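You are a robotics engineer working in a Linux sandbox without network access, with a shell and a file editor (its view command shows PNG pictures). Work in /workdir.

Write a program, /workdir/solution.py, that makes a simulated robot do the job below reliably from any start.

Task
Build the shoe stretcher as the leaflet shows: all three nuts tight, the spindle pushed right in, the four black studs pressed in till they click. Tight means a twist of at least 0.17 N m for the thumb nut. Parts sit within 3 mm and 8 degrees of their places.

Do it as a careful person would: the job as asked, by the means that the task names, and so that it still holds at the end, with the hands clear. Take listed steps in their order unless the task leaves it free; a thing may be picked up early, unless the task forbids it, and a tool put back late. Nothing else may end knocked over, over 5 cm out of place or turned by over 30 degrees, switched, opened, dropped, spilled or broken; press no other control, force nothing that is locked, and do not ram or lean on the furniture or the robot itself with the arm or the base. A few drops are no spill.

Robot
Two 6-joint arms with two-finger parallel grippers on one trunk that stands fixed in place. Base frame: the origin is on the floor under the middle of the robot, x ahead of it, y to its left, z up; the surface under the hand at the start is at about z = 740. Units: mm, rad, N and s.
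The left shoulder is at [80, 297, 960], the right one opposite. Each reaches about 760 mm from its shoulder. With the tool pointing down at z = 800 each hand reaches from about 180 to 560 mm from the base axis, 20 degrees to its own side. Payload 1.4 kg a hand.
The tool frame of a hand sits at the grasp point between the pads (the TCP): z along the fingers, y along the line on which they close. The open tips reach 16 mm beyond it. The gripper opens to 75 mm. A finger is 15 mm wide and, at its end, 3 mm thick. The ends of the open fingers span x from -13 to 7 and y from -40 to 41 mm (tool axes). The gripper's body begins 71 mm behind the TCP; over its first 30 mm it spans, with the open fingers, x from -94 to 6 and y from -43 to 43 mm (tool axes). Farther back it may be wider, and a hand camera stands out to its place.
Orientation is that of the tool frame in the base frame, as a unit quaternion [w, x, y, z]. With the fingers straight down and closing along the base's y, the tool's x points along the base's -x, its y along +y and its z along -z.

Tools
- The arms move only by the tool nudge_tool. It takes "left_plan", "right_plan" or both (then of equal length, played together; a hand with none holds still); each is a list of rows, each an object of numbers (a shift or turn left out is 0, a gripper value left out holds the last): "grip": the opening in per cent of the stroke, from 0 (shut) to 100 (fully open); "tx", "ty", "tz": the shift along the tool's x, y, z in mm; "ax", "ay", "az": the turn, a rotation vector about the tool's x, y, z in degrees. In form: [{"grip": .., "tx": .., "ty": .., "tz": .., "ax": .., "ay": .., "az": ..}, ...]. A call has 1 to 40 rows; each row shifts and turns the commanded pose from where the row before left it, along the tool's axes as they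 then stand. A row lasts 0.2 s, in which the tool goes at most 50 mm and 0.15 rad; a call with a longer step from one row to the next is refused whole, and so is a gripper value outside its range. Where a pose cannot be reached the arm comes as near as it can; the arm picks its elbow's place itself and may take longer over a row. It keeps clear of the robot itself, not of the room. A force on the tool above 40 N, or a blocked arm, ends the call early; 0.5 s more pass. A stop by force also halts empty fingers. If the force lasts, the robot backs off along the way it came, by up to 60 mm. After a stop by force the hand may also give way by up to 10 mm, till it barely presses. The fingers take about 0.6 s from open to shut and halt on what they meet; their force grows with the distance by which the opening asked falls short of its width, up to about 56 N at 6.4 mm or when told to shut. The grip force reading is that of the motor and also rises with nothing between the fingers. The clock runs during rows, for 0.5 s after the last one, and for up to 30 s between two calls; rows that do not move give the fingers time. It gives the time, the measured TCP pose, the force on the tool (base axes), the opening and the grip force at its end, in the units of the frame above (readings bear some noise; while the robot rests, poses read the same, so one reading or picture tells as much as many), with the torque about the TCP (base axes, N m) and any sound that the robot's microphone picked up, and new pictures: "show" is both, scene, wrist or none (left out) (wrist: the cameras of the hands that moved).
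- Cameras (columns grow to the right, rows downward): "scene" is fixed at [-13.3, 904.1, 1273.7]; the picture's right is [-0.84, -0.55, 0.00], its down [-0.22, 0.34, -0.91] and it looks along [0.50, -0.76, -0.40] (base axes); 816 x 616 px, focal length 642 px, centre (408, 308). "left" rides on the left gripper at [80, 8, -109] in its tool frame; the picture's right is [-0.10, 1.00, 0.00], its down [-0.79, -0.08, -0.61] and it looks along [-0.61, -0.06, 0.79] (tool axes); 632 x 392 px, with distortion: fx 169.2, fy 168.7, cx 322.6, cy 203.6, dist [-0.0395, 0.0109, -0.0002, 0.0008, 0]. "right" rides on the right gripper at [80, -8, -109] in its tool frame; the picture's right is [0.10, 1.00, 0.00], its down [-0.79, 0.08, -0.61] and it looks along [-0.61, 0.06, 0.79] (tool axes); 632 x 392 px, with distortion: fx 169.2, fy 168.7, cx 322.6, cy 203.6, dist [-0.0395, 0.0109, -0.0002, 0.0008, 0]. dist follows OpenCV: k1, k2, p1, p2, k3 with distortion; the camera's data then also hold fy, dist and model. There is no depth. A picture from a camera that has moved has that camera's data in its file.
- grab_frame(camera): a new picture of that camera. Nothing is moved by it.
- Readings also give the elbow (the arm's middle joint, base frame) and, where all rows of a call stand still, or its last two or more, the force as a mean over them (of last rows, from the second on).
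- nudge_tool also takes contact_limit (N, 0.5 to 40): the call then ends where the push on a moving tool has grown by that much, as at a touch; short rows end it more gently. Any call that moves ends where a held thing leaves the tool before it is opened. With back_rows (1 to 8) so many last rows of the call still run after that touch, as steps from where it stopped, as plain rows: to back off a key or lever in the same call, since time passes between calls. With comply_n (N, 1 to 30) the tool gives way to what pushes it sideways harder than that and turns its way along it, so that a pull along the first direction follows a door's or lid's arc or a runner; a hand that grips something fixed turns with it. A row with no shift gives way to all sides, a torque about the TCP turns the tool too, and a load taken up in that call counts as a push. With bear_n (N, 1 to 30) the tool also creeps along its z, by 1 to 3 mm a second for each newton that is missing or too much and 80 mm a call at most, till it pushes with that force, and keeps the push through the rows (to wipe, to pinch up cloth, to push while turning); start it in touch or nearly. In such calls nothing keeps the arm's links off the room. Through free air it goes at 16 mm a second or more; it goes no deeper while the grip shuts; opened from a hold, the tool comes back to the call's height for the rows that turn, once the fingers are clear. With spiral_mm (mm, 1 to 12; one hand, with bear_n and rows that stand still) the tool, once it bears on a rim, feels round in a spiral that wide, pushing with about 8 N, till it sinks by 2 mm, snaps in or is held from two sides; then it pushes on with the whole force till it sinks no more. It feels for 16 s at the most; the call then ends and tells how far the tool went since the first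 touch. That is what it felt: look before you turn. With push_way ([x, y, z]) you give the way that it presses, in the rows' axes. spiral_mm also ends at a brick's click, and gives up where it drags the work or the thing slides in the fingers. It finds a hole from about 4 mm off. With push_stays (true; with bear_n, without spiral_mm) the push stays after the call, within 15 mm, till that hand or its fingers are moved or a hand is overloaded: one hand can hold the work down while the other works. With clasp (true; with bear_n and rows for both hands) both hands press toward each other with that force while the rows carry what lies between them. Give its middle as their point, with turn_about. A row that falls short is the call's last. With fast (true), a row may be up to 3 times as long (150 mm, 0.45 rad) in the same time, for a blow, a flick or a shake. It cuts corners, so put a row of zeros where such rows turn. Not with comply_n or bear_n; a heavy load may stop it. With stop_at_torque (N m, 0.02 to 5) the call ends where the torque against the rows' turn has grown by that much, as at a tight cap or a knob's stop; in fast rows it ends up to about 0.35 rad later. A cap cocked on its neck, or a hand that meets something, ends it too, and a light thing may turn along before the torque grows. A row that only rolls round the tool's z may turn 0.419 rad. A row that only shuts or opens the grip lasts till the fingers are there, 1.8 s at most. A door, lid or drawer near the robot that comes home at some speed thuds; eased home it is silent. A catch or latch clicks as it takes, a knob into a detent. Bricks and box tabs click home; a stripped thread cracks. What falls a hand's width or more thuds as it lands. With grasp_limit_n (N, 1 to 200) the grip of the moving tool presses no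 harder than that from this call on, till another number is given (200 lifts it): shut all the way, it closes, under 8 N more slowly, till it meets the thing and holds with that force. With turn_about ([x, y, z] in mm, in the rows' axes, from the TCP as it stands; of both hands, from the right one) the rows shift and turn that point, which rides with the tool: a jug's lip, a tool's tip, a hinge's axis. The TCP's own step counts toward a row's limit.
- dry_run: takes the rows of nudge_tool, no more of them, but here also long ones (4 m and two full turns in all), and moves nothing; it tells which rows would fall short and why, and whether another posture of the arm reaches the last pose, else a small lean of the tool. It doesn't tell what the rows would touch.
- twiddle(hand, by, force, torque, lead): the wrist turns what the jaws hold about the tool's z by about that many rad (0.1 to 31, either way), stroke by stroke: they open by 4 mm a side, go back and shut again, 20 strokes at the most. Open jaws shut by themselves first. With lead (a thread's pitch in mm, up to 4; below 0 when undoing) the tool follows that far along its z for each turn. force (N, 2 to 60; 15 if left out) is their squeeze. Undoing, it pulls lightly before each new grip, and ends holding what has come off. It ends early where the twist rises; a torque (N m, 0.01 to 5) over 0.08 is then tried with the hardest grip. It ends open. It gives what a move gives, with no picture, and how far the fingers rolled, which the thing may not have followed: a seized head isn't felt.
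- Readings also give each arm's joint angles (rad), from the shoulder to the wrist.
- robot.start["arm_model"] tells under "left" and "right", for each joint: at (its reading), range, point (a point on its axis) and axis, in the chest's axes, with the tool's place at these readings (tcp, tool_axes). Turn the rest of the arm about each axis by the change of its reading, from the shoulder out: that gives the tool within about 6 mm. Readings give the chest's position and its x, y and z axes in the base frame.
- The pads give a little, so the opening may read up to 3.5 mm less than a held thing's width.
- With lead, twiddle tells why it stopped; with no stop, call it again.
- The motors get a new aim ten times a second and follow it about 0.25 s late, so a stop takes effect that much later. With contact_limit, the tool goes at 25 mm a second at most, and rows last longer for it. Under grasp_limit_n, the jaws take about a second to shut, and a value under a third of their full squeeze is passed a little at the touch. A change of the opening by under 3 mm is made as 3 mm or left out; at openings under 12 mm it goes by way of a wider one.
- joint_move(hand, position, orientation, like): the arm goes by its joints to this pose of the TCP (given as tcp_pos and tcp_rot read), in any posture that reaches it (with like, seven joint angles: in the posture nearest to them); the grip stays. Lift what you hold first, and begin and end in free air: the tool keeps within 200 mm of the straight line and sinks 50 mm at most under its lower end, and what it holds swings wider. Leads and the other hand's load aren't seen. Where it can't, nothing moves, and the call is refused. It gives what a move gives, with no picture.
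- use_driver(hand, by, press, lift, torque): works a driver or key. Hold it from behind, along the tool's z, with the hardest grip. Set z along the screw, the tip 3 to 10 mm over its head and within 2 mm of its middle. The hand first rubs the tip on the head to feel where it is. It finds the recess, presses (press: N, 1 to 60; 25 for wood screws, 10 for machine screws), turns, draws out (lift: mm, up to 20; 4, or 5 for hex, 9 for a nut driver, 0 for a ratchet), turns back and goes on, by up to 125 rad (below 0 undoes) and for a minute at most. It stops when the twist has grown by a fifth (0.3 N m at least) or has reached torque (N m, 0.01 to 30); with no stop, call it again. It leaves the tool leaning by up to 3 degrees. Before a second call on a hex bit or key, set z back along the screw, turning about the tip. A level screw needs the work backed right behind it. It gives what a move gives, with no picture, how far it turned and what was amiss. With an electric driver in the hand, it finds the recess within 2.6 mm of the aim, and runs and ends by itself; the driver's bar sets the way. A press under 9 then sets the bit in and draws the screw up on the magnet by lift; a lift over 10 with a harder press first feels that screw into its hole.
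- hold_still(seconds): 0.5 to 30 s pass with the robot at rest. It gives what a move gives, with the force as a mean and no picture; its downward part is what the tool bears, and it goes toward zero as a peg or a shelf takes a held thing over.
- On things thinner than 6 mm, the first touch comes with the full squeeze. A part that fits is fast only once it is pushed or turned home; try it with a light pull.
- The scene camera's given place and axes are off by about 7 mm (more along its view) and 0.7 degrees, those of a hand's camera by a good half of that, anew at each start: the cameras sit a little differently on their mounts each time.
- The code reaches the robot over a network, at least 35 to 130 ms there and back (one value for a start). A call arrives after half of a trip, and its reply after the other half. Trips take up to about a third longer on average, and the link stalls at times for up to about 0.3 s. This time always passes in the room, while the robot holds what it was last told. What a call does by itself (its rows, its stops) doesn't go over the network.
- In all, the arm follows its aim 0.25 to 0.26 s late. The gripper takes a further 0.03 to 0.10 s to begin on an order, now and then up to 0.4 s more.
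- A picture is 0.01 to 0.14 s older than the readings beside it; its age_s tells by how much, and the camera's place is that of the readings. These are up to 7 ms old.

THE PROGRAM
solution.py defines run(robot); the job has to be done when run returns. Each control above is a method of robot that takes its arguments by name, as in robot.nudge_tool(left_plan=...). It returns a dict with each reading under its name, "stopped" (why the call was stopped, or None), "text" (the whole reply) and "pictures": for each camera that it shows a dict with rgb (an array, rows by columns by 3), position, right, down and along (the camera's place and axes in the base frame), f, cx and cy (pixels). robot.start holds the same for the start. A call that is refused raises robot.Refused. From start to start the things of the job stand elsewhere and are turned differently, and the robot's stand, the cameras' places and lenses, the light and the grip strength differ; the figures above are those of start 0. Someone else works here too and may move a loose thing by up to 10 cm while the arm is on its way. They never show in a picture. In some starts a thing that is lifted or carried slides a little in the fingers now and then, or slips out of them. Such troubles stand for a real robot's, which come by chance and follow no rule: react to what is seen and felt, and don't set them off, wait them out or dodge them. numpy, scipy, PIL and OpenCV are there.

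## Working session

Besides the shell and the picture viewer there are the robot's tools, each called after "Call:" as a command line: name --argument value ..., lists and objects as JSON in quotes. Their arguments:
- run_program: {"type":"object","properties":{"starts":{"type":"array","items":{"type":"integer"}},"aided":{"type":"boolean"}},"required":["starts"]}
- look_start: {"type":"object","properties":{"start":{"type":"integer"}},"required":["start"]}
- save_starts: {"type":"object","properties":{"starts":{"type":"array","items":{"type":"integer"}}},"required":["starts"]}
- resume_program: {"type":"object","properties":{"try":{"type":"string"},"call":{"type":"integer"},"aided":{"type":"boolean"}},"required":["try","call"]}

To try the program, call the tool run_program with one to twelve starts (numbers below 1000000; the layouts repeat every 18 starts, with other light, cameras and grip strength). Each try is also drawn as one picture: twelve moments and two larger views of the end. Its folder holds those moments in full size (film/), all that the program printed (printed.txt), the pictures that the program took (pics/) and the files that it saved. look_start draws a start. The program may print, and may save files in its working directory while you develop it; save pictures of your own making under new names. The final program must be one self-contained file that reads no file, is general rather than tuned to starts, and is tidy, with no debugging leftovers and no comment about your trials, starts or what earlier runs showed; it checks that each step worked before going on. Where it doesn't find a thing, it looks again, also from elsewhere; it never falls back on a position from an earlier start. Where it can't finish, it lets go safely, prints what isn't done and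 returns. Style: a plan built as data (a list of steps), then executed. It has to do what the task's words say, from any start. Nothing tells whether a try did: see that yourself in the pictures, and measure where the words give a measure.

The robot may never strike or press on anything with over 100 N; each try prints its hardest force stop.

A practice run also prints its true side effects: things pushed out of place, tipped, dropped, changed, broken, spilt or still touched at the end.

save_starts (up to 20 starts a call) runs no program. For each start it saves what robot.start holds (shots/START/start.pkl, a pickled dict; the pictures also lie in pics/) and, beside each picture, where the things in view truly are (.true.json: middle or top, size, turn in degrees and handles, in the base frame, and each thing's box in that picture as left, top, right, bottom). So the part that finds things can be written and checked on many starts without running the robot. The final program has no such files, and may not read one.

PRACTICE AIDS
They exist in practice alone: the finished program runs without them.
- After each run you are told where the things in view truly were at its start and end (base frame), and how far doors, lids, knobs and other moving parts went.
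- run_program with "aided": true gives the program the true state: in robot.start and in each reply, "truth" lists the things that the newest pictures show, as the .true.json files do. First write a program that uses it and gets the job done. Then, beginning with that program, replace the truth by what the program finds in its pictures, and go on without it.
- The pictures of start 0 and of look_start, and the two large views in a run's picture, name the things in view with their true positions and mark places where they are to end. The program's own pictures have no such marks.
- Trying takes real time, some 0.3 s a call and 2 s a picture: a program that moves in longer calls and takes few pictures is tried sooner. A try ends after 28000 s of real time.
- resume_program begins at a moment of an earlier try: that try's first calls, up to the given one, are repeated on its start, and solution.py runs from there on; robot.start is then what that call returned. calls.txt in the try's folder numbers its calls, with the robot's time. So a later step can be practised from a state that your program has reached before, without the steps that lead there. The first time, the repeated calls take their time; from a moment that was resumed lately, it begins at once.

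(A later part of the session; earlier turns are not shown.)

```bash
cd /workdir; ls; wc -l src/*.py
```

```text
dev
pics
runs
shots
solution.py
src
start0
w
     6 src/build.py
   100 src/exp.py
   161 src/hook.py
    21 src/lab.py
    88 src/lab2.py
   111 src/p0_head.py
   276 src/p1_shapes.py
    47 src/p2_arm.py
   317 src/p3_see.py
   357 src/p4_world.py
    64 src/p5_site.py
   223 src/p6_plan.py
   160 src/p7_hand.py
   348 src/p8_job.py
   384 src/p9_build.py
    12 src/surv.py
  2675 total
## ctx7: tap (closed fingertips) for wedge/bearing/link/stud; watcher hand for spindle; starts 1000-1999 in the dev hook = drop tests; dev/plan2.py = planner test for fallen parts
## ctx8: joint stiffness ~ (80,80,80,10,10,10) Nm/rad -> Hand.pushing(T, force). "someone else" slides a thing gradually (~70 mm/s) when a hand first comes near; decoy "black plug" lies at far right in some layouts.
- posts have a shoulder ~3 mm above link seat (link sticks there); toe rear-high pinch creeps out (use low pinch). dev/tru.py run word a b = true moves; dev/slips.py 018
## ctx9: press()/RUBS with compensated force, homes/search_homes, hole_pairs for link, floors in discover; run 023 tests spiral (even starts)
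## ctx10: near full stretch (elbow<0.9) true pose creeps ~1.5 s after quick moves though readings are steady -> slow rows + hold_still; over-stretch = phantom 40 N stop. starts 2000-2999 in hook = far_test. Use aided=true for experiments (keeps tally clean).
```

```bash
cd /workdir/src; cat p8_job.py
```

```text
# ---------------------------------------------------------------- the bench

SURVEY = (((400, 120, 920), -15, 20), ((450, 380, 920), 10, 28), ((330, 300, 900), 0, 8))
FIXTURES, PARTS = ("leaflet", "board", "rack"), [kind for kind in LOOKS if kind not in ("board", "rack")]
GENTLE_GRIP, FULL_GRIP = 25, 200
WORK_ZONE, SPINDLE_LANE = np.array([(-118, -50), (152, 50)]), np.array([(-372, -24), (-110, 24)])


def outside(box_corners, points):
    """How far points lie outside a rectangle."""
    return np.maximum(box_corners[0] - points[..., :2], points[..., :2] - box_corners[1]).max(-1)


class Bench:
    """Finds the things on the table, takes them and puts them down."""

    def __init__(self, robot):
        self.world = World()
        self.hands = self.world.arms = [Hand(self.world, name, robot) for name in SIDES]
        self.table, self.site, self.seat, self.reserved = None, None, None, np.zeros(MAP_SIZE, bool)
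        self.setbacks, self.dice = 0, np.random.default_rng(0)

    def whim(self, size):
        """After a setback, a random addition to the costs makes the next attempt a different one."""
        return self.dice.random(size) * 0.6 * self.setbacks

    def terrain(self, but=None):
        return Terrain(self.world.bodies(but))

    def park(self, hand):
        if not hand.parked:
            hand.travel(tool_pose((230, 500 * hand.side, 950), 40 * hand.side), self.terrain(hand.load))
            hand.parked = True

    def move(self, hand, goal, opening=None):
        for other in self.hands:
            if other is not hand:
                self.park(other)
        hand.travel(goal, self.terrain(hand.load), opening)

    def survey_poses(self):
        return [(hand, tool_pose((x, y * hand.side, z), yaw * hand.side, tilt))
                for hand in self.hands for (x, y, z), yaw, tilt in SURVEY]

    def survey(self):
        """Looks over the table from both sides, and charts its edges and the leaflet."""
        shots = []
        for hand, T in self.survey_poses():
            self.move(hand, T, 75)
            shots.append((hand, hand.reading, hand.snapshot()))
            self.world.observe(hand, shots[-1][2], [kind for kind in LOOKS if kind not in ("link", "spindle", "stud")])
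            shots[-1][2].blurred.clear()
        for hand, reading, view in shots:
            view.pose = hand.pose_for(reading) @ hand.mount
        bare, white = (chart_colour([view for _, _, view in shots], colour) for colour in (BARE, WHITE))
        self.table, leaflet = table_room(bare), leaflet_pose(bare, white)
        if leaflet is not None and not self.world.named("leaflet"):
            Thing(self.world, "leaflet", leaflet @ shift(y=-8), scatter(0, 0))
        self.complete()

    def viewpoints(self, spot, count):
        """Hands and tool poses from which a spot is seen well, from different sides."""
        terrain, options, chosen = self.terrain(), [], []
        for hand, turn, tilt, far in itertools.product(self.hands, range(-90, 91, 30), (0, 15, 30, 45), (115, 170)):
            bearing = np.arctan2(*(spot - arm_base(hand.side))[1::-1]) / DEG
            T = tool_pose((*spot[:2], TABLE + 15), bearing + turn, tilt) @ shift(-30, 0, -far)
            if terrain.depth(2, T, np.vstack([finger_probes(75), BODY_PROBES])) < -20 and not hand.load:
                options.append((reach_cost(hand, T) + abs(turn) / 90 + abs(tilt - 15) / 40 + far / 200, hand, T))
        for cost, hand, T in sorted(options, key=lambda option: option[0]):
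            if np.isfinite(cost) and len(chosen) < count and all(gap_between(T, S)[1] > 50 for _, S in chosen):
                chosen.append((hand, T))
        return chosen

    def missing(self):
        """The kinds to look for: parts that are unaccounted for, or what they lie on."""
        world = self.world
        holders = [kind for kind in HOLDERS if not world.named(kind) and (world.loads[kind] or kind == "frame")]
        riding = [kind for holder in holders for kind, _ in world.loads[holder]]
        return holders + [kind for kind in PARTS[1:] if len(world.named(kind)) + riding.count(kind) < COUNTS[kind]]

    def lookouts(self):
        """Where to look from: around the places where things were lost, then all over the table."""
        for spot in self.world.lost:
            yield from ((*viewpoint, (spot, 220)) for viewpoint in self.viewpoints(spot, 3))
        for x, y in ((380, 0), (380, -260), (380, 260), (620, -250), (620, 0), (620, 250), (620, 470), (240, 130),
                     (240, -130), (350, 470), (400, -470)):
            yield from ((*viewpoint, None) for viewpoint in self.viewpoints(np.array([x, y, TABLE]), 1))
        yield from ((hand, T, None) for hand, T in self.survey_poses() if not hand.load)

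    def homes(self):
        """The places made for parts, each as the kind, the holder and the poses that the part may have there."""
        for holder in self.world.things:
            for kind, place in HOLDERS.get(holder.kind, ()):
                yield kind, holder, [holder.pose() @ place]

    def search_homes(self, hand, view):
        for kind, holder, poses in list(self.homes()):
            taken = any(t.kind == kind and norm(t.pose()[:3, 3] - poses[0][:3, 3]) < 10 for t in holder.riders())
            if kind in self.missing() and not taken and norm(poses[0][:3, 3] - view.pose[:3, 3]) < 330:
                thing = Thing(self.world, kind, poses[0], scatter(1, 1), holder)
                if not self.world.choose(hand, view, thing, poses, scatter(3, 1.5), World.FIND):
                    self.world.forget(thing)

    def search_from(self, hand, T, area):
        """Looks for what is missing: standing on the table, in a place made for it, or fallen."""
        self.move(hand, T, 75)
        world, view = self.world, hand.snapshot()
        world.observe(hand, view, self.look_alikes(*self.missing()), area=area)
        if world.lost:
            self.search_homes(hand, view)
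        if world.lost and self.missing():
            known = list(world.things)
            world.observe(hand, view, self.missing(), True, area)
            for thing in [t for t in world.things if t not in known and not t.holder and t.nearest > 260]:
                for hand, T in self.viewpoints(thing.middle(), 1):
                    self.move(hand, T, 75)
                    world.observe(hand, hand.snapshot(), [thing.kind], True, (thing.middle(), 60))
                if thing in world.things and thing.nearest > 260:
                    world.forget(thing)

    def complete(self):
        """Looks around until every part is accounted for."""
        lookouts = self.lookouts()
        while self.missing():
            hand, T, area = next(lookouts, (None, None, None))
            if not hand:
                raise Trouble(f"not found: {', '.join(self.missing())}")
            with contextlib.suppress(Trouble):
                self.search_from(hand, T, area)
        self.world.lost.clear()

    def look_alikes(self, *kinds):
        """These kinds, and the loose parts that may have been taken for them."""
        colours = {LOOKS[kind].colour for kind in kinds}
        return sorted({*kinds, *(t.kind for t in self.world.things
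                                 if t.kind in PARTS and not t.holder and LOOKS[t.kind].colour in colours)})

    def confirm(self, hand, thing):
        """Looks at a thing that is about to be taken; True if it is what and where it was thought to be."""
        world, before = self.world, thing.pose()
        seen = hand.look(*filter(None, [thing.holder]), thing)
        seen[-1] = seen[-1] or (thing.score > 0.35 and self.world.named("frame") and self.on_frame(thing))
        if thing.holder and seen[0] is False and not seen[-1]:
            world.lose(thing.holder)
        elif not thing.holder and thing.kind != "frame" and (not seen[-1] or thing.nearest > 240):
            world.observe(hand, hand.view, self.look_alikes(thing.kind), before[2, 2] < 0.9, (thing.middle(), 140))
        if thing in world.things and not seen[-1]:
            world.lose(thing)
        return thing in world.things and np.all(np.array(gap_between(before, thing.pose())) < (14, 8))

    def grasp(self, hand, thing, grip):
        """From above the grip, goes down and closes."""
        hand.go([shift(z=9) @ thing.pose() @ grip.tool], 14)
        before, gone = thing.middle(), hand.look(thing) == [False] and thing.score < 0.3
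        if gone:
            self.world.lose(thing)
        if gone or norm(thing.middle() - before) > 6:
            raise Trouble(f"the {thing.kind} has been moved")
        tool = thing.pose() @ grip.tool
        hand.ease(shift(z=-1.5) @ tool, 4)
        if hand.pose()[2, 3] > tool[2, 3] + 4:
            raise Trouble(f"the fingers did not get down beside the {thing.kind}")
        skewed = not np.allclose(grip.tool, grip.square)
        hand.grip(0, **{"grasp_limit_n": GENTLE_GRIP} if skewed else {})
        if not -4 - 12 * skewed < hand.opening + 1 - grip.width < 4 + 16 * skewed or hand.opening < 3:
            raise Trouble(f"the fingers did not close properly on the {thing.kind}")
        thing.place(thing.pose(), scatter(2, 1.5), hand)
        hand.load, hand.fits = thing, grip.fits

    def lift(self, hand, grip):
        """Lifts what was grasped and sees how it lies in the fingers, which square and centre it between them."""
        thing, square = hand.load, inverse(grip.square)
        if thing.kind == "bearing" and (hand.opening > 20.4) != (grip.width > 20.4):
            square, thing.local = square @ spin(Z, 90), thing.local @ spin(Z, 90)
        hand.rise(22, 8)
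        if np.allclose(grip.tool, grip.square):
            local = nudge(move_of(thing.local @ inverse(square)) * (0, 1, 0, 1, 0, 1)) @ square
            lever = twist_map(inverse(local))
            thing.place(hand.pose() @ local, lever @ scatter((1.5, 0.7, 2), 0.7) @ lever.T, hand)
            hand.look(thing)
        else:
            hand.look()
            poses = [blend(hand.pose() @ square, thing.pose(), share) for share in (0, 0.3, 0.6, 1)]
            if not self.world.choose(hand, hand.view, thing, poses, scatter(3, 2)):
                self.world.track(hand, hand.view, thing, (10, 20))

    def take(self, find, goals):
        """Picks up the thing that find names, in a grip that leads on to one of the goals. Gives the hand."""
        for _ in range(5):
            self.complete()
            thing = find()
            hand, grip, opening = Routes(self, thing, goals()).first()
            self.move(hand, self.above(hand, thing.pose() @ grip.tool), opening)
            if self.confirm(hand, thing) and np.isfinite(reach_cost(hand, thing.pose() @ grip.tool)):
                self.grasp(hand, thing, grip)
                self.lift(hand, grip)
                return hand
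        raise Trouble("a part was not where it had been seen")

    def seize(self, thing, goal):
        """Takes hold of a thing that is to be slid to a goal. Gives the hand."""
        hand, grip, opening = Routes(self, thing, [[thing.pose(), goal]], slid=True).first()
        self.move(hand, self.above(hand, thing.pose() @ grip.tool), opening)
        hand.look(*filter(None, [thing.holder]), thing)
        self.grasp(hand, thing, grip)
        return hand

    @staticmethod
    def above(hand, tool):
        """The pose from which to look at a grip."""
        return shift(z=HOVER if np.isfinite(reach_cost(hand, shift(z=HOVER) @ tool)) else 30) @ tool

    def bring(self, find, goals):
        """Takes a thing, by way of stops if need be, until a hand holds it so that it can go to one of the goals."""
        for _ in range(7):
            hand = next((hand for hand in self.hands if hand.load), None) or self.take(find, goals)
            goal, stop = Routes(self, hand.load, goals()).next(hand)
            if goal:
                return hand, goal
            self.set_down(hand, stop)
            if not goals():
                return None, None
        raise Trouble("a part could not be brought round")

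    def put_away(self):
        """Sets down whatever is held."""
        if any(hand.load for hand in self.hands):
            self.bring(None, list)

    def set_down(self, hand, T):
        thing = hand.load
        self.move(hand, shift(z=15) @ T @ inverse(thing.local))
        hand.look(thing)
        hand.go([shift(z=-3.5) @ T @ inverse(thing.local)], 4)
        T = shift(*(thing.middle() - carry(T, thing.shape.middle))[:2]) @ T
        self.let_go(hand, 14)
        thing.place(T, on_table(T, 2, 1.5) + scatter(3, 0.3) * (T[2, 2] < 0.99))
        if hand.look(thing) == [False]:
            self.world.lose(thing)

    def let_go(self, hand, spare):
        """Opens the fingers by so much and rises clear; the load stays where it is."""
        thing, hand.load = hand.load, None
        if thing:
            thing.place(thing.pose(), scatter(1, 1))
        hand.grip(hand.opening + spare, grasp_limit_n=FULL_GRIP)
        hand.rise(max(mm for mm in (20, 35, 50) if mm == 20 or np.isfinite(reach_cost(hand, shift(z=mm) @ hand.pose()))))

    def recover(self):
        """After a setback, raises the hands. After every second one, a load is set down to be taken afresh."""
        for hand in self.hands:
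            if hand.load:
                hand.rise(35, 5)
            elif not hand.parked:
                self.let_go(hand, 12)
        if self.setbacks % 2 == 0 and not any(hand.load and hand.load.kind == "stud" for hand in self.hands):
            self.put_away()

    def withdraw(self):
        """Lets go of everything and takes the hands clear."""
        for action in (self.recover, self.put_away, *(lambda hand=hand: self.park(hand) for hand in self.hands)):
            try:
                action()
            except Trouble as trouble:
                print(f"While withdrawing: {trouble}.")

    def choose_site(self):
        """Where the frame is to lie: in easy reach, with a free lane for the spindle and few parts in the way."""
        frame = self.world.named("frame")[0]
        sites = np.array([frame.pose()] + [flat(x, y, yaw) for x in range(280, 461, 10) for y in range(-130, 131, 10)
                                           for yaw in range(-122, -57, 8)])
        yaws = np.arctan2(sites[:, 1, 0], sites[:, 0, 0]) / DEG
        cost = (norm(sites[:, :2, 3] - (350, 0)) / 90) ** 2 + ((yaws + 90) / 30) ** 2 + self.whim(len(sites))
        cost[0] -= 1.5
        spots = carry_each(sites, np.array([(-90, 13, 0), (27, 24, 0), (27, -24, 0), (112, 16, 0), (112, -16, 0),
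                                            (-260, 0, 0), (-150, 0, 0)]))
        reach = np.array([norm((spots - arm_base(side))[..., :2]) for side in SIDES.values()])
        cost += 0.1 * np.maximum(reach - 465, 240 - reach).min(0).clip(0).sum(1) + 0.1 * (285 - spots[..., 0].min(1)).clip(0)
        corners = carry_each(sites, np.array(box(*WORK_ZONE.T.ravel(), 0, 0)))
        cost += 0.3 * (25 - lookup(self.table, corners).min(1)).clip(0)
        back, gaps = np.linalg.inv(sites), {}
        for thing in self.world.things:
            if thing is not frame and not thing.holder:
                points = carry(thing.pose(), thing.shape.laden(thing.load()).probes)
                points = carry_each(back, thin(points[points[:, 2] < TABLE + 60] * (1, 1, 0), 8))
                gap = gaps[thing] = outside(WORK_ZONE, points).min(1)
                if thing.kind in FIXTURES:
                    gap = np.minimum(gap, outside(SPINDLE_LANE, points).min(1))
                    cost += 0.03 * (35 - gap).clip(0) + 2 * (8 - gap).clip(0)
                else:
                    cost += np.where(gap < 14, 2.5, 0.04 * (40 - gap).clip(0))
        return sites[cost.argmin()]

    def lay_frame(self):
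        """Clears a site and lays the frame there."""
        self.put_away()
        self.complete()
        site = self.site = self.choose_site()
        self.reserved = outside(WORK_ZONE, carry(inverse(site), np.dstack([MAP_POINTS, np.zeros(MAP_SIZE)]))) < 10

        def in_the_way():
            return next((t for t in self.world.things if t.kind in PARTS[1:] and not t.holder and outside(
                WORK_ZONE, carry(inverse(site) @ t.pose(), t.shape.probes)).min() < 12), None)

        while in_the_way():
            thing = in_the_way()
            self.bring(lambda: self.nearest(thing.kind, thing.middle()), list)
        if not self.at_site((8, 6)):
            reserved, self.reserved = self.reserved, np.zeros(MAP_SIZE, bool)
            hand, _ = self.bring(self.frame, lambda: [[site]])
            self.set_down(hand, site)
            self.reserved = reserved
            self.complete()
        if not self.at_site():
            raise Trouble("the frame is not at its site")

    def straighten(self, leeway=(25, 15)):
        """Slides the frame, with what it carries, back to its site if it has got too far from it."""
        if self.at_site(leeway):
            return
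        self.put_away()
        frame = self.frame()
        hand = self.seize(frame, self.site)
        held, hand.load = frame.local, None
        frame.place(frame.pose(), on_table(frame.pose(), 3, 3))
        hand.go([shift(z=1) @ self.site @ inverse(held)], 6)
        T = hand.pose() @ held
        frame.place(flat(*T[:2, 3], yaw_of(T)), on_table(self.site, 3, 3))
        self.let_go(hand, 14)
        if hand.look(frame) == [False]:
            self.world.lose(frame)
            raise Trouble("the frame did not slide along with the hand")

    def at_site(self, leeway=(25, 15)):
        return np.all(np.array(gap_between(self.frame().pose(), self.site)) <= leeway)

    def frame(self):
        return self.world.named("frame")[0]

    def on_frame(self, thing):
        return thing.kind != "frame" and outside(WORK_ZONE, carry(inverse(self.frame().pose()), thing.middle())) < -15

    def nearest(self, kind, spot):
        """Of the parts of a kind that are not yet built in, the nearest to a spot."""
        loose = [t for t in self.world.named(kind) if t.holder not in self.world.named("frame")]
        return min(loose, key=lambda t: norm(t.middle() - spot))
```

```bash
cd /workdir/src; cat p9_build.py
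```

```text
# ---------------------------------------------------------------- building

@dataclass
class Seat:
    """A part's place in the frame's axes, and heights above it: where the part first meets the work, where the
    fingers let go, and where it then rests. The seat moves with the toe blocks named as its guides. A pocket has
    a corner, given as a direction, into which the part is slid. A part that is hidden in its seat is tapped down;
    one that clicks is pressed until it does."""
    kind: str
    place: np.ndarray
    entry: float
    release: float = 0.0
    rest: float = 0.0
    pivot: tuple = (0, 0, 0)
    guides: tuple = ()
    corner: tuple = None
    tapped: bool = False
    clicks: bool = False
    way_out: tuple = (0, 0, 1)


TOE_PLACES = {"left toe": shift(80, 22, 4), "right toe": shift(80, -22, 4)}
PECKS = [(r * np.cos(2.4 * k), r * np.sin(2.4 * k), 0.8 * r * np.sin(1.7 * k)) for k in range(25) for r in [0.35 * k ** 0.5]]
BORE_PECKS = (0, 0, 2.5, -2.5, 5, -5, 1.2, -1.2)
PRESSES = [(0, 0, -newtons) for newtons in (19, 25, 30)]
RUBS = [(x, y, -4) for x, y in ((2.5, 0), (-2.5, 0), (0, 2.5), (0, -2.5), (0, 0))]
FINGERTIP, NUT_GRIP, NUT_OPENING, NUT_PRESS = 16, 20.5, 32, -16 * Z
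TIGHT, SLIPPING = 0.31, 0.23


class Builder(Bench):
    """The operations that put the stretcher together."""

    def spot(self, seat):
        frame, place = self.frame(), seat.place.copy()
        guided = [t.local @ inverse(TOE_PLACES[t.kind]) @ place for t in frame.riders() if t.kind in seat.guides]
        place[:2, 3] = np.mean(guided or [place], axis=0)[:2, 3]
        return frame.pose() @ place

    def offset(self, thing, seat):
        """How far a thing's pivot is from where it is to end, in the frame's axes."""
        return carry(inverse(self.spot(seat)), carry(thing.pose(), seat.pivot)) - seat.pivot

    def homes(self):
        yield from super().homes()
        if self.seat and self.world.named("frame"):
            seat = self.seat
            heights = np.arange(seat.rest, seat.entry + 2, max(3, seat.entry / 18))
            yield seat.kind, self.frame(), [self.spot(seat) @ shift(*np.multiply(seat.way_out, h)) for h in heights]

    def occupant(self, seat):
        self.seat = seat
        self.complete()
        return next((t for t in self.frame().riders() if t.kind == seat.kind and norm(self.offset(t, seat)[1:2]) < 5
                     and (t.kind == "spindle" or norm(self.offset(t, seat)[:2]) < 5)), None)

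    def sight(self, hand, *things):
        """Sees how the frame and the hand's load now lie."""
        frame = self.frame()
        seen = hand.look(frame, *filter(None, [*things, hand.load]))
        if seen[0] is False and frame.score < 0.35:
            self.world.lose(frame)
            raise Trouble("the frame has been moved")

    def bring_to(self, seat, stations):
        """Gives the hand that holds a part for this seat, and the turn of the part that it is to keep."""
        twins = SHAPES[seat.kind].twins()
        hand, goal = self.bring(lambda: self.nearest(seat.kind, self.spot(seat)[:3, 3]),
                                lambda: [[self.spot(seat) @ T @ twin for T in stations] for twin in twins])
        return hand, min(twins, key=lambda twin: gap_between(self.spot(seat) @ twin, goal[0])[1])

    def press(self, hand, seat, tool, forces):
        """Pushes at a tool pose with these forces, given in the frame's axes, or until a click; then eases off
        without pulling. Gives how far above the pose the tool has got."""
        for force in forces:
            hand.go([tool], 5, force=self.spot(seat)[:3, :3] @ force)
            if seat.clicks and self.world.clicked:
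                break
        height = hand.pose()[2, 3] - tool[2, 3]
        hand.go([shift(z=min(height, 0)) @ tool], 10, force=-2 * Z)
        return height

    def insert(self, seat):
        """Lowers a part onto its seat. Where it lands on a rim, it is raised and tried again."""
        hand, twin = self.bring_to(seat, [shift(z=seat.release), shift(z=seat.entry)])
        thing, drift, height = hand.load, np.zeros(3), seat.entry
        lowest = seat.release - (1 if seat.release > seat.rest else 5)

        def tool(height, aside=shift()):
            return self.spot(seat) @ shift(*height * Z - drift) @ aside @ twin @ inverse(thing.local)

        def go(pace, *tools, force=(0, 0, 0)):
            if not hand.go(tools, pace, force=self.spot(seat)[:3, :3] @ force):
                raise Trouble(f"the hand cannot follow with the {seat.kind}")
            return self.offset(thing, seat)

        def look():
            self.frame().unsettle(self.frame().play(1, 1.5))
            self.sight(hand)
            return self.offset(thing, seat)[2]

        self.move(hand, tool(height + 16))
        self.sight(hand)
        go(4, tool(height + 6))
        self.sight(hand)
        drift += 0.75 * (self.offset(thing, seat) - (height + 6) * Z)
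        for attempt, (x, y, yaw) in enumerate(PECKS):
            aim, aside = height - 7, shift(x, y) @ spin(Z, yaw, seat.pivot)
            if attempt % 6 == 5:
                go(5, tool(height + 8))
                hand.reset_aim()
                self.sight(hand)
            if seat.corner and height > seat.entry - 3:
                way = unit(seat.corner) * (1, (-1) ** attempt, 1)
                lean, square = spin(np.cross(Z, way), 7), spin(Z, yaw)
                back = shift(*-4.5 * way) @ lean @ square
                go(4, tool(height + 8), tool(height + 6, back), tool(height - 3, back))
                go(3, tool(height - 2, lean @ square), tool(height - 4, square), force=2.2 * way - Z)
                go(4, tool(aim))
                height = look()
            else:
                *landed, height = go(5, *[tool(height + 8), tool(height + 5, aside)][:2 * attempt], tool(aim, aside))
                drift[:2] += 0.3 * (np.array(landed) - (x, y)) * (height > aim + 4.5)
            if seat.clicks:
                if height < seat.entry - 1.8:
                    self.press(hand, seat, tool(1, aside), PRESSES[:2])
                    if self.world.clicked or (look() < 2.5 and norm(self.offset(thing, seat)[:2]) < 2):
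                        return hand, twin
                height = seat.entry
                continue
            while height < max(aim + 4.5, seat.release + 2.5) and aim > lowest:
                aim = max(min(height - 16, aim - 4), lowest)
                height = go(5, tool(aim))[2]
            if height < seat.release + 2.5:
                return hand, twin
        raise Trouble(f"the {seat.kind} did not go in")

    def leave(self, hand, seat, twin):
        """Lets go of a part in its seat; True if it is seen to be right down."""
        thing, frame = hand.load, self.frame()
        self.let_go(hand, 8)
        thing.place(self.spot(seat) @ shift(z=seat.rest) @ twin, scatter(0.7, 0.7), frame)
        frame.unsettle(frame.play(1, 1))
        if seat.tapped:
            return seat.clicks and self.world.clicked
        self.sight(hand)
        poses = [self.spot(seat) @ shift(z=height) @ twin for height in np.arange(seat.rest, seat.entry + 2, 3)]
        if not self.world.choose(hand, hand.view, thing, poses, scatter(1, 0.6)):
            self.world.lose(thing)
            raise Trouble(f"the {seat.kind} is not on its seat")
        return self.offset(thing, seat)[2] < seat.rest + 2

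    def tap(self, seat):
        """Presses on a part in its seat with the closed fingertips; True if it is then right down."""
        thing = self.occupant(seat)
        top, terrain = thing.shape.vertices[:, 2].max() + FINGERTIP, self.terrain(thing)

        def tool(yaw, height):
            return tool_pose(carry(self.spot(seat), Z * (top + height)), yaw)

        def cost(hand, yaw):
            reach = reach_cost(hand, np.array([tool(yaw, -15), tool(yaw, 30)])).max()
            turn = gap_between(hand.pose(), tool(yaw, 0))[1] / 90
            return reach + turn + min(terrain.cost(0, tool(yaw, 1), 0), 5) + hand.parked + self.whim(1)[0]

        hand, yaw = min(itertools.product(self.hands, range(0, 360, 15)), key=lambda option: cost(*option))
        self.move(hand, tool(yaw, self.offset(thing, seat)[2] + 14), 0)
        self.sight(hand)
        hand.ease(tool(yaw, seat.rest - 9), 4)
        height = carry(inverse(self.spot(seat)), hand.pose()[:3, 3])[2] - top
        if height > -5.5:
            height += self.press(hand, seat, tool(yaw, height), PRESSES if seat.clicks else RUBS)
        hand.go([tool(yaw, height + 3), tool(yaw, height + 30)], 10)
        self.frame().unsettle(self.frame().play(1, 2))
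        if height < -5.5:
            self.world.lose(thing)
            raise Trouble(f"the {seat.kind} is not on its seat")
        down = height < seat.rest + 2.3
        thing.local = shift(z=(not down) * (height - self.offset(thing, seat)[2])) @ thing.local
        return self.world.clicked if seat.clicks else down

    def fit(self, seat):
        """Puts a part on its seat. One that is there but cannot be pressed down is taken off and put on anew."""
        self.world.clicked &= self.setbacks > 0
        thing = self.occupant(seat)
        if not self.frame().riders() and not self.at_site():
            self.lay_frame()
        elif not self.setbacks % 2 and not seat.clicks:
            self.straighten()
        if thing and (seat.clicks and self.world.clicked or self.tap(seat)):
            return
        if thing:
            thing.place(thing.pose(), scatter(1, 1))
        hand, twin = self.insert(seat)
        if not self.leave(hand, seat, twin) and not self.tap(seat):
            raise Trouble(f"the {seat.kind} did not go right down")

    def stroke_for(self, seat):
        """The hand that can turn a nut farthest at one go, and the tool's yaws along that stroke."""
        centre, options = carry(self.spot(seat), Z * NUT_GRIP), []
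        for hand, span in itertools.product(self.hands, (200, 160, 120, 80)):
            bearing = np.arctan2(*(centre - arm_base(hand.side))[1::-1]) / DEG
            for middle in (0, 60, -60):
                yaws = bearing + middle + np.linspace(span / 2, -span / 2, span // 20 + 1)
                cost = reach_cost(hand, np.array([tool_pose(centre + Z * z, yaw) for yaw in yaws for z in (-15, 30)]))
                gap = platform_gap(np.array([hand.reading_for(tool_pose(centre, yaw), NUT_PRESS) for yaw in yaws])).min()
                cost = cost.mean() - span / 40 + 0.5 * hand.parked + max(15 - gap, 0) / 4 + 2 * self.whim(1)[0]
                options.append((cost, len(options), hand, yaws))
        cost, _, hand, yaws = min(options)
        if np.isinf(cost):
            raise Trouble("a nut is out of reach")
        return hand, yaws

    def tighten(self, seat):
        """Spins a nut down stroke by stroke, and tightens it while pressing the frame onto the table."""
        self.fit(seat)
        nut, (hand, yaws) = self.occupant(seat), self.stroke_for(seat)

        def tool(yaw, lower=0.0):
            return tool_pose(carry(self.spot(seat), Z * (height + NUT_GRIP - lower)), yaw)

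        height = self.offset(nut, seat)[2]
        self.move(hand, tool(yaws[0], -25), NUT_OPENING)
        for _ in range(round(7 * 360 / np.ptp(yaws))):
            hand.reset_aim()
            self.frame().unsettle(self.frame().play(1.5, 1.5))
            nut.unsettle(scatter(0.1, (0.1, 0.1, 0.3)))
            self.sight(hand, nut)
            height = max(self.offset(nut, seat)[2], 0)
            hand.go([tool(yaws[0])], 6)
            free_strokes = int((height - 0.7) * 360 / np.ptp(yaws))
            for _ in range(np.clip(free_strokes, 1, 4)):
                if free_strokes > 0:
                    hand.drive([hand.aim] + [hand.reading_for(tool(yaw, 1.5)) for yaw in yaws[1:]], 60, 0, fast=True)
                elif self.bear_and_turn(hand, tool, yaws):
                    return self.let_go(hand, 10)
                if abs(hand.opening + 1 - PINCHES["nut"][0].width) > 4:
                    raise Trouble("the fingers are not round the nut")
                sunk = min(np.ptp(yaws) / 360, height)
                nut.local, height = shift(z=-sunk) @ nut.local, height - sunk
                hand.drive([hand.aim] + [hand.reading_for(tool(yaw, -1)) for yaw in yaws[-2::-1]], 60, NUT_OPENING, fast=True)
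        raise Trouble("a nut did not get tight")

    @staticmethod
    def bear_and_turn(hand, tool, yaws):
        """One stroke under pressure, in small steps once it meets resistance; True if the nut is tight."""
        def turn(pace, *yaws, **options):
            if not hand.go([tool(yaw, 1) for yaw in yaws], pace, force=NUT_PRESS, **options) and not hand.stopped:
                raise Trouble("the hand cannot follow the nut round")

        hand.drive([hand.aim, hand.reading_for(tool(yaws[0], 1), NUT_PRESS)], 8, 0)
        turn(30, *yaws[1:], stop_at_torque=0.1)
        yaw, twists = (yaw_of(hand.pose() @ DOWN) - yaws.mean() + 180) % 360 - 180 + yaws.mean(), [0, 0, hand.torque[2]]
        if yaw > yaws[-1] + 5:
            turn(8, yaw)
        while not (tight := twists[-1] >= TIGHT or min(twists[-3:]) >= SLIPPING) and yaw > yaws[-1] + 5:
            yaw = max(yaw - (16 if twists[-1] < 0.12 else 8), yaws[-1])
            turn(20, yaw)
            twists.append(hand.torque[2])
        hand.drive([hand.reading_for(tool(yaw + 2.5, 1), NUT_PRESS), hand.reading_for(tool(yaw + 2.5))], 8)
        return tight

    def watcher(self, hand):
        """Takes the free hand to where it sees the frame's toe end, and gives it."""
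        for other, T in self.viewpoints(carry(self.frame().pose(), (150, 0, 0)), 1):
            other.travel(T, self.terrain(), 75)
            return other
        return hand

    def watch(self, watcher):
        """Follows the frame, which the work may have pushed about."""
        frame = self.frame()
        frame.unsettle(frame.play(1, 4))
        if watcher.look(frame) == [False]:
            self.world.track(watcher, watcher.view, frame, (20, 40))

    def feed(self, hand, watcher, seat, twin, depths):
        """Pushes the spindle along its bore to these distances from home. Where it catches and pushes the frame
        away, its tip is swept up and down a little aside. True if it got to all of them."""
        spindle, side = hand.load, 0

        def push(*stations):
            hand.go([self.spot(seat) @ shift(depth, side, up) @ twin @ inverse(spindle.local) for depth, up in stations], 8)
            self.watch(watcher)
            return self.offset(spindle, seat)[0]

        for depth in depths:
            for attempt, side in enumerate(np.add(side, BORE_PECKS)):
                sweep = [(depth - 20, 0), (depth - 5, -2), (depth - 4, 7), (depth - 2, -7), (depth - 1, 4)]
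                if push(*sweep * (attempt > 0), (depth, 0)) > depth - 6.5:
                    break
            else:
                push((depth - 25, 0))
                return False
        return True

    def push_spindle(self, seat):
        """Feeds the spindle through the heel by its rod, then pushes it home by its handle."""
        if not self.occupant(seat):
            if not self.setbacks % 2:
                self.straighten((20, 7))
            hand, twin = self.bring_to(seat, [shift(-195), shift(-88)])
            spindle = hand.load
            self.move(hand, self.spot(seat) @ shift(-195, 0, 20) @ twin @ inverse(spindle.local))
            watcher = self.watcher(hand)
            self.watch(watcher)
            hand.go([self.spot(seat) @ shift(-195, 0, up) @ twin @ inverse(spindle.local) for up in (12, 0)], 5)
            self.sight(hand)
            if not self.feed(hand, watcher, seat, twin, (-171, -88)) and self.offset(spindle, seat)[0] < -175:
                raise Trouble("the spindle did not go into the heel block")
            self.let_go(hand, 20)
            spindle.place(spindle.pose(), scatter(1, 1), self.frame())
        spindle = self.occupant(seat)
        spindle.local = spindle.shape.alike(spindle.local, np.eye(4))
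        hand = self.seize(spindle, self.spot(seat))
        hand.look(self.frame(), spindle)
        watcher = self.watcher(hand)
        self.watch(watcher)
        if self.feed(hand, watcher, seat, np.eye(4), [depth for depth in (-45, -3) if depth > self.offset(spindle, seat)[0]]):
            hand.drive([shift(*self.spot(seat)[:3, 0] * 12) @ hand.aim], 3)
        self.let_go(hand, 14)
        spindle.place(self.spot(seat) @ shift(min(self.offset(spindle, seat)[0], 0)), scatter(0.5, (2, 0.5, 0.5)), self.frame())
        self.frame().unsettle(self.frame().play(2, 5))
        self.sight(hand, spindle)
        if self.offset(spindle, seat)[0] < -2:
            raise Trouble("the spindle is not right in")


# ---------------------------------------------------------------- the plan

def toe_seat(kind, side):
    return Seat(kind, TOE_PLACES[kind], 47, pivot=(TOE_HOLE[0], side * TOE_HOLE[1], 0))


def nut_seat(x, y, z):
    return Seat("nut", shift(x, y, z), 12, 6, 6)


def stud_seat(toe, side, x, y, z):
    return Seat("stud", TOE_PLACES[toe] @ shift(x, side * y, z - 6), 6, 1.5, guides=(toe,), tapped=True, clicks=True)


TOES = {"right toe": -1, "left toe": 1}
PLAN = [
    ("look over the table", Builder.survey),
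    ("lay the frame", Builder.lay_frame),
    *((f"fit the {toe} block", Builder.fit, toe_seat(toe, side)) for toe, side in TOES.items()),
    ("fit the wedge", Builder.fit, Seat("wedge", shift(71, 0, 4), 36, 10, guides=tuple(TOES), corner=(-1, 1, 0), tapped=True)),
    ("fit the bearing", Builder.fit, Seat("bearing", shift(27.3, 0, 4), 31, 13, guides=tuple(TOES), corner=(1, 2, 0), tapped=True)),
    ("fit the heel block", Builder.fit, Seat("heel", shift(-92.1, 0, 4), 46, pivot=(2.1, 13.5, 0))),
    ("fit the link plate", Builder.fit, Seat("link", shift(27, 0, 35), 16, 10, tapped=True)),
    ("tighten the right nut", Builder.tighten, nut_seat(27, -24, 39)),
    ("tighten the left nut", Builder.tighten, nut_seat(27, 24, 39)),
    ("tighten the heel nut", Builder.tighten, nut_seat(-90, 13.5, 38)),
    ("push the spindle in", Builder.push_spindle, Seat("spindle", shift(-48, 0, 18.3), 170, way_out=(-1, 0, 0))),
    *((f"press the {row} stud into the {toe} block", Builder.fit, stud_seat(toe, side, *socket))
      for row, socket in zip(("rear", "front"), TOE_SOCKETS) for toe, side in TOES.items()),
]
ATTEMPTS = 8


def carry_out(builder, name, operation, *details):
    """Does one step, beginning it again after each setback. True when it is done."""
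    for builder.setbacks in range(ATTEMPTS):
        try:
            if builder.setbacks:
                builder.recover()
            operation(builder, *details)
            print(f"Done: {name}.")
            return True
        except (Trouble, ArithmeticError, LookupError, ValueError) as trouble:
            print(f"Setback ({name}): {trouble}.")
    return False


def run(robot):
    builder = Builder(robot)
    for number, step in enumerate(PLAN):
        if not carry_out(builder, *step):
            print("Not done:", "; ".join(name for name, *_ in PLAN[number:]))
            break
    builder.withdraw()
```

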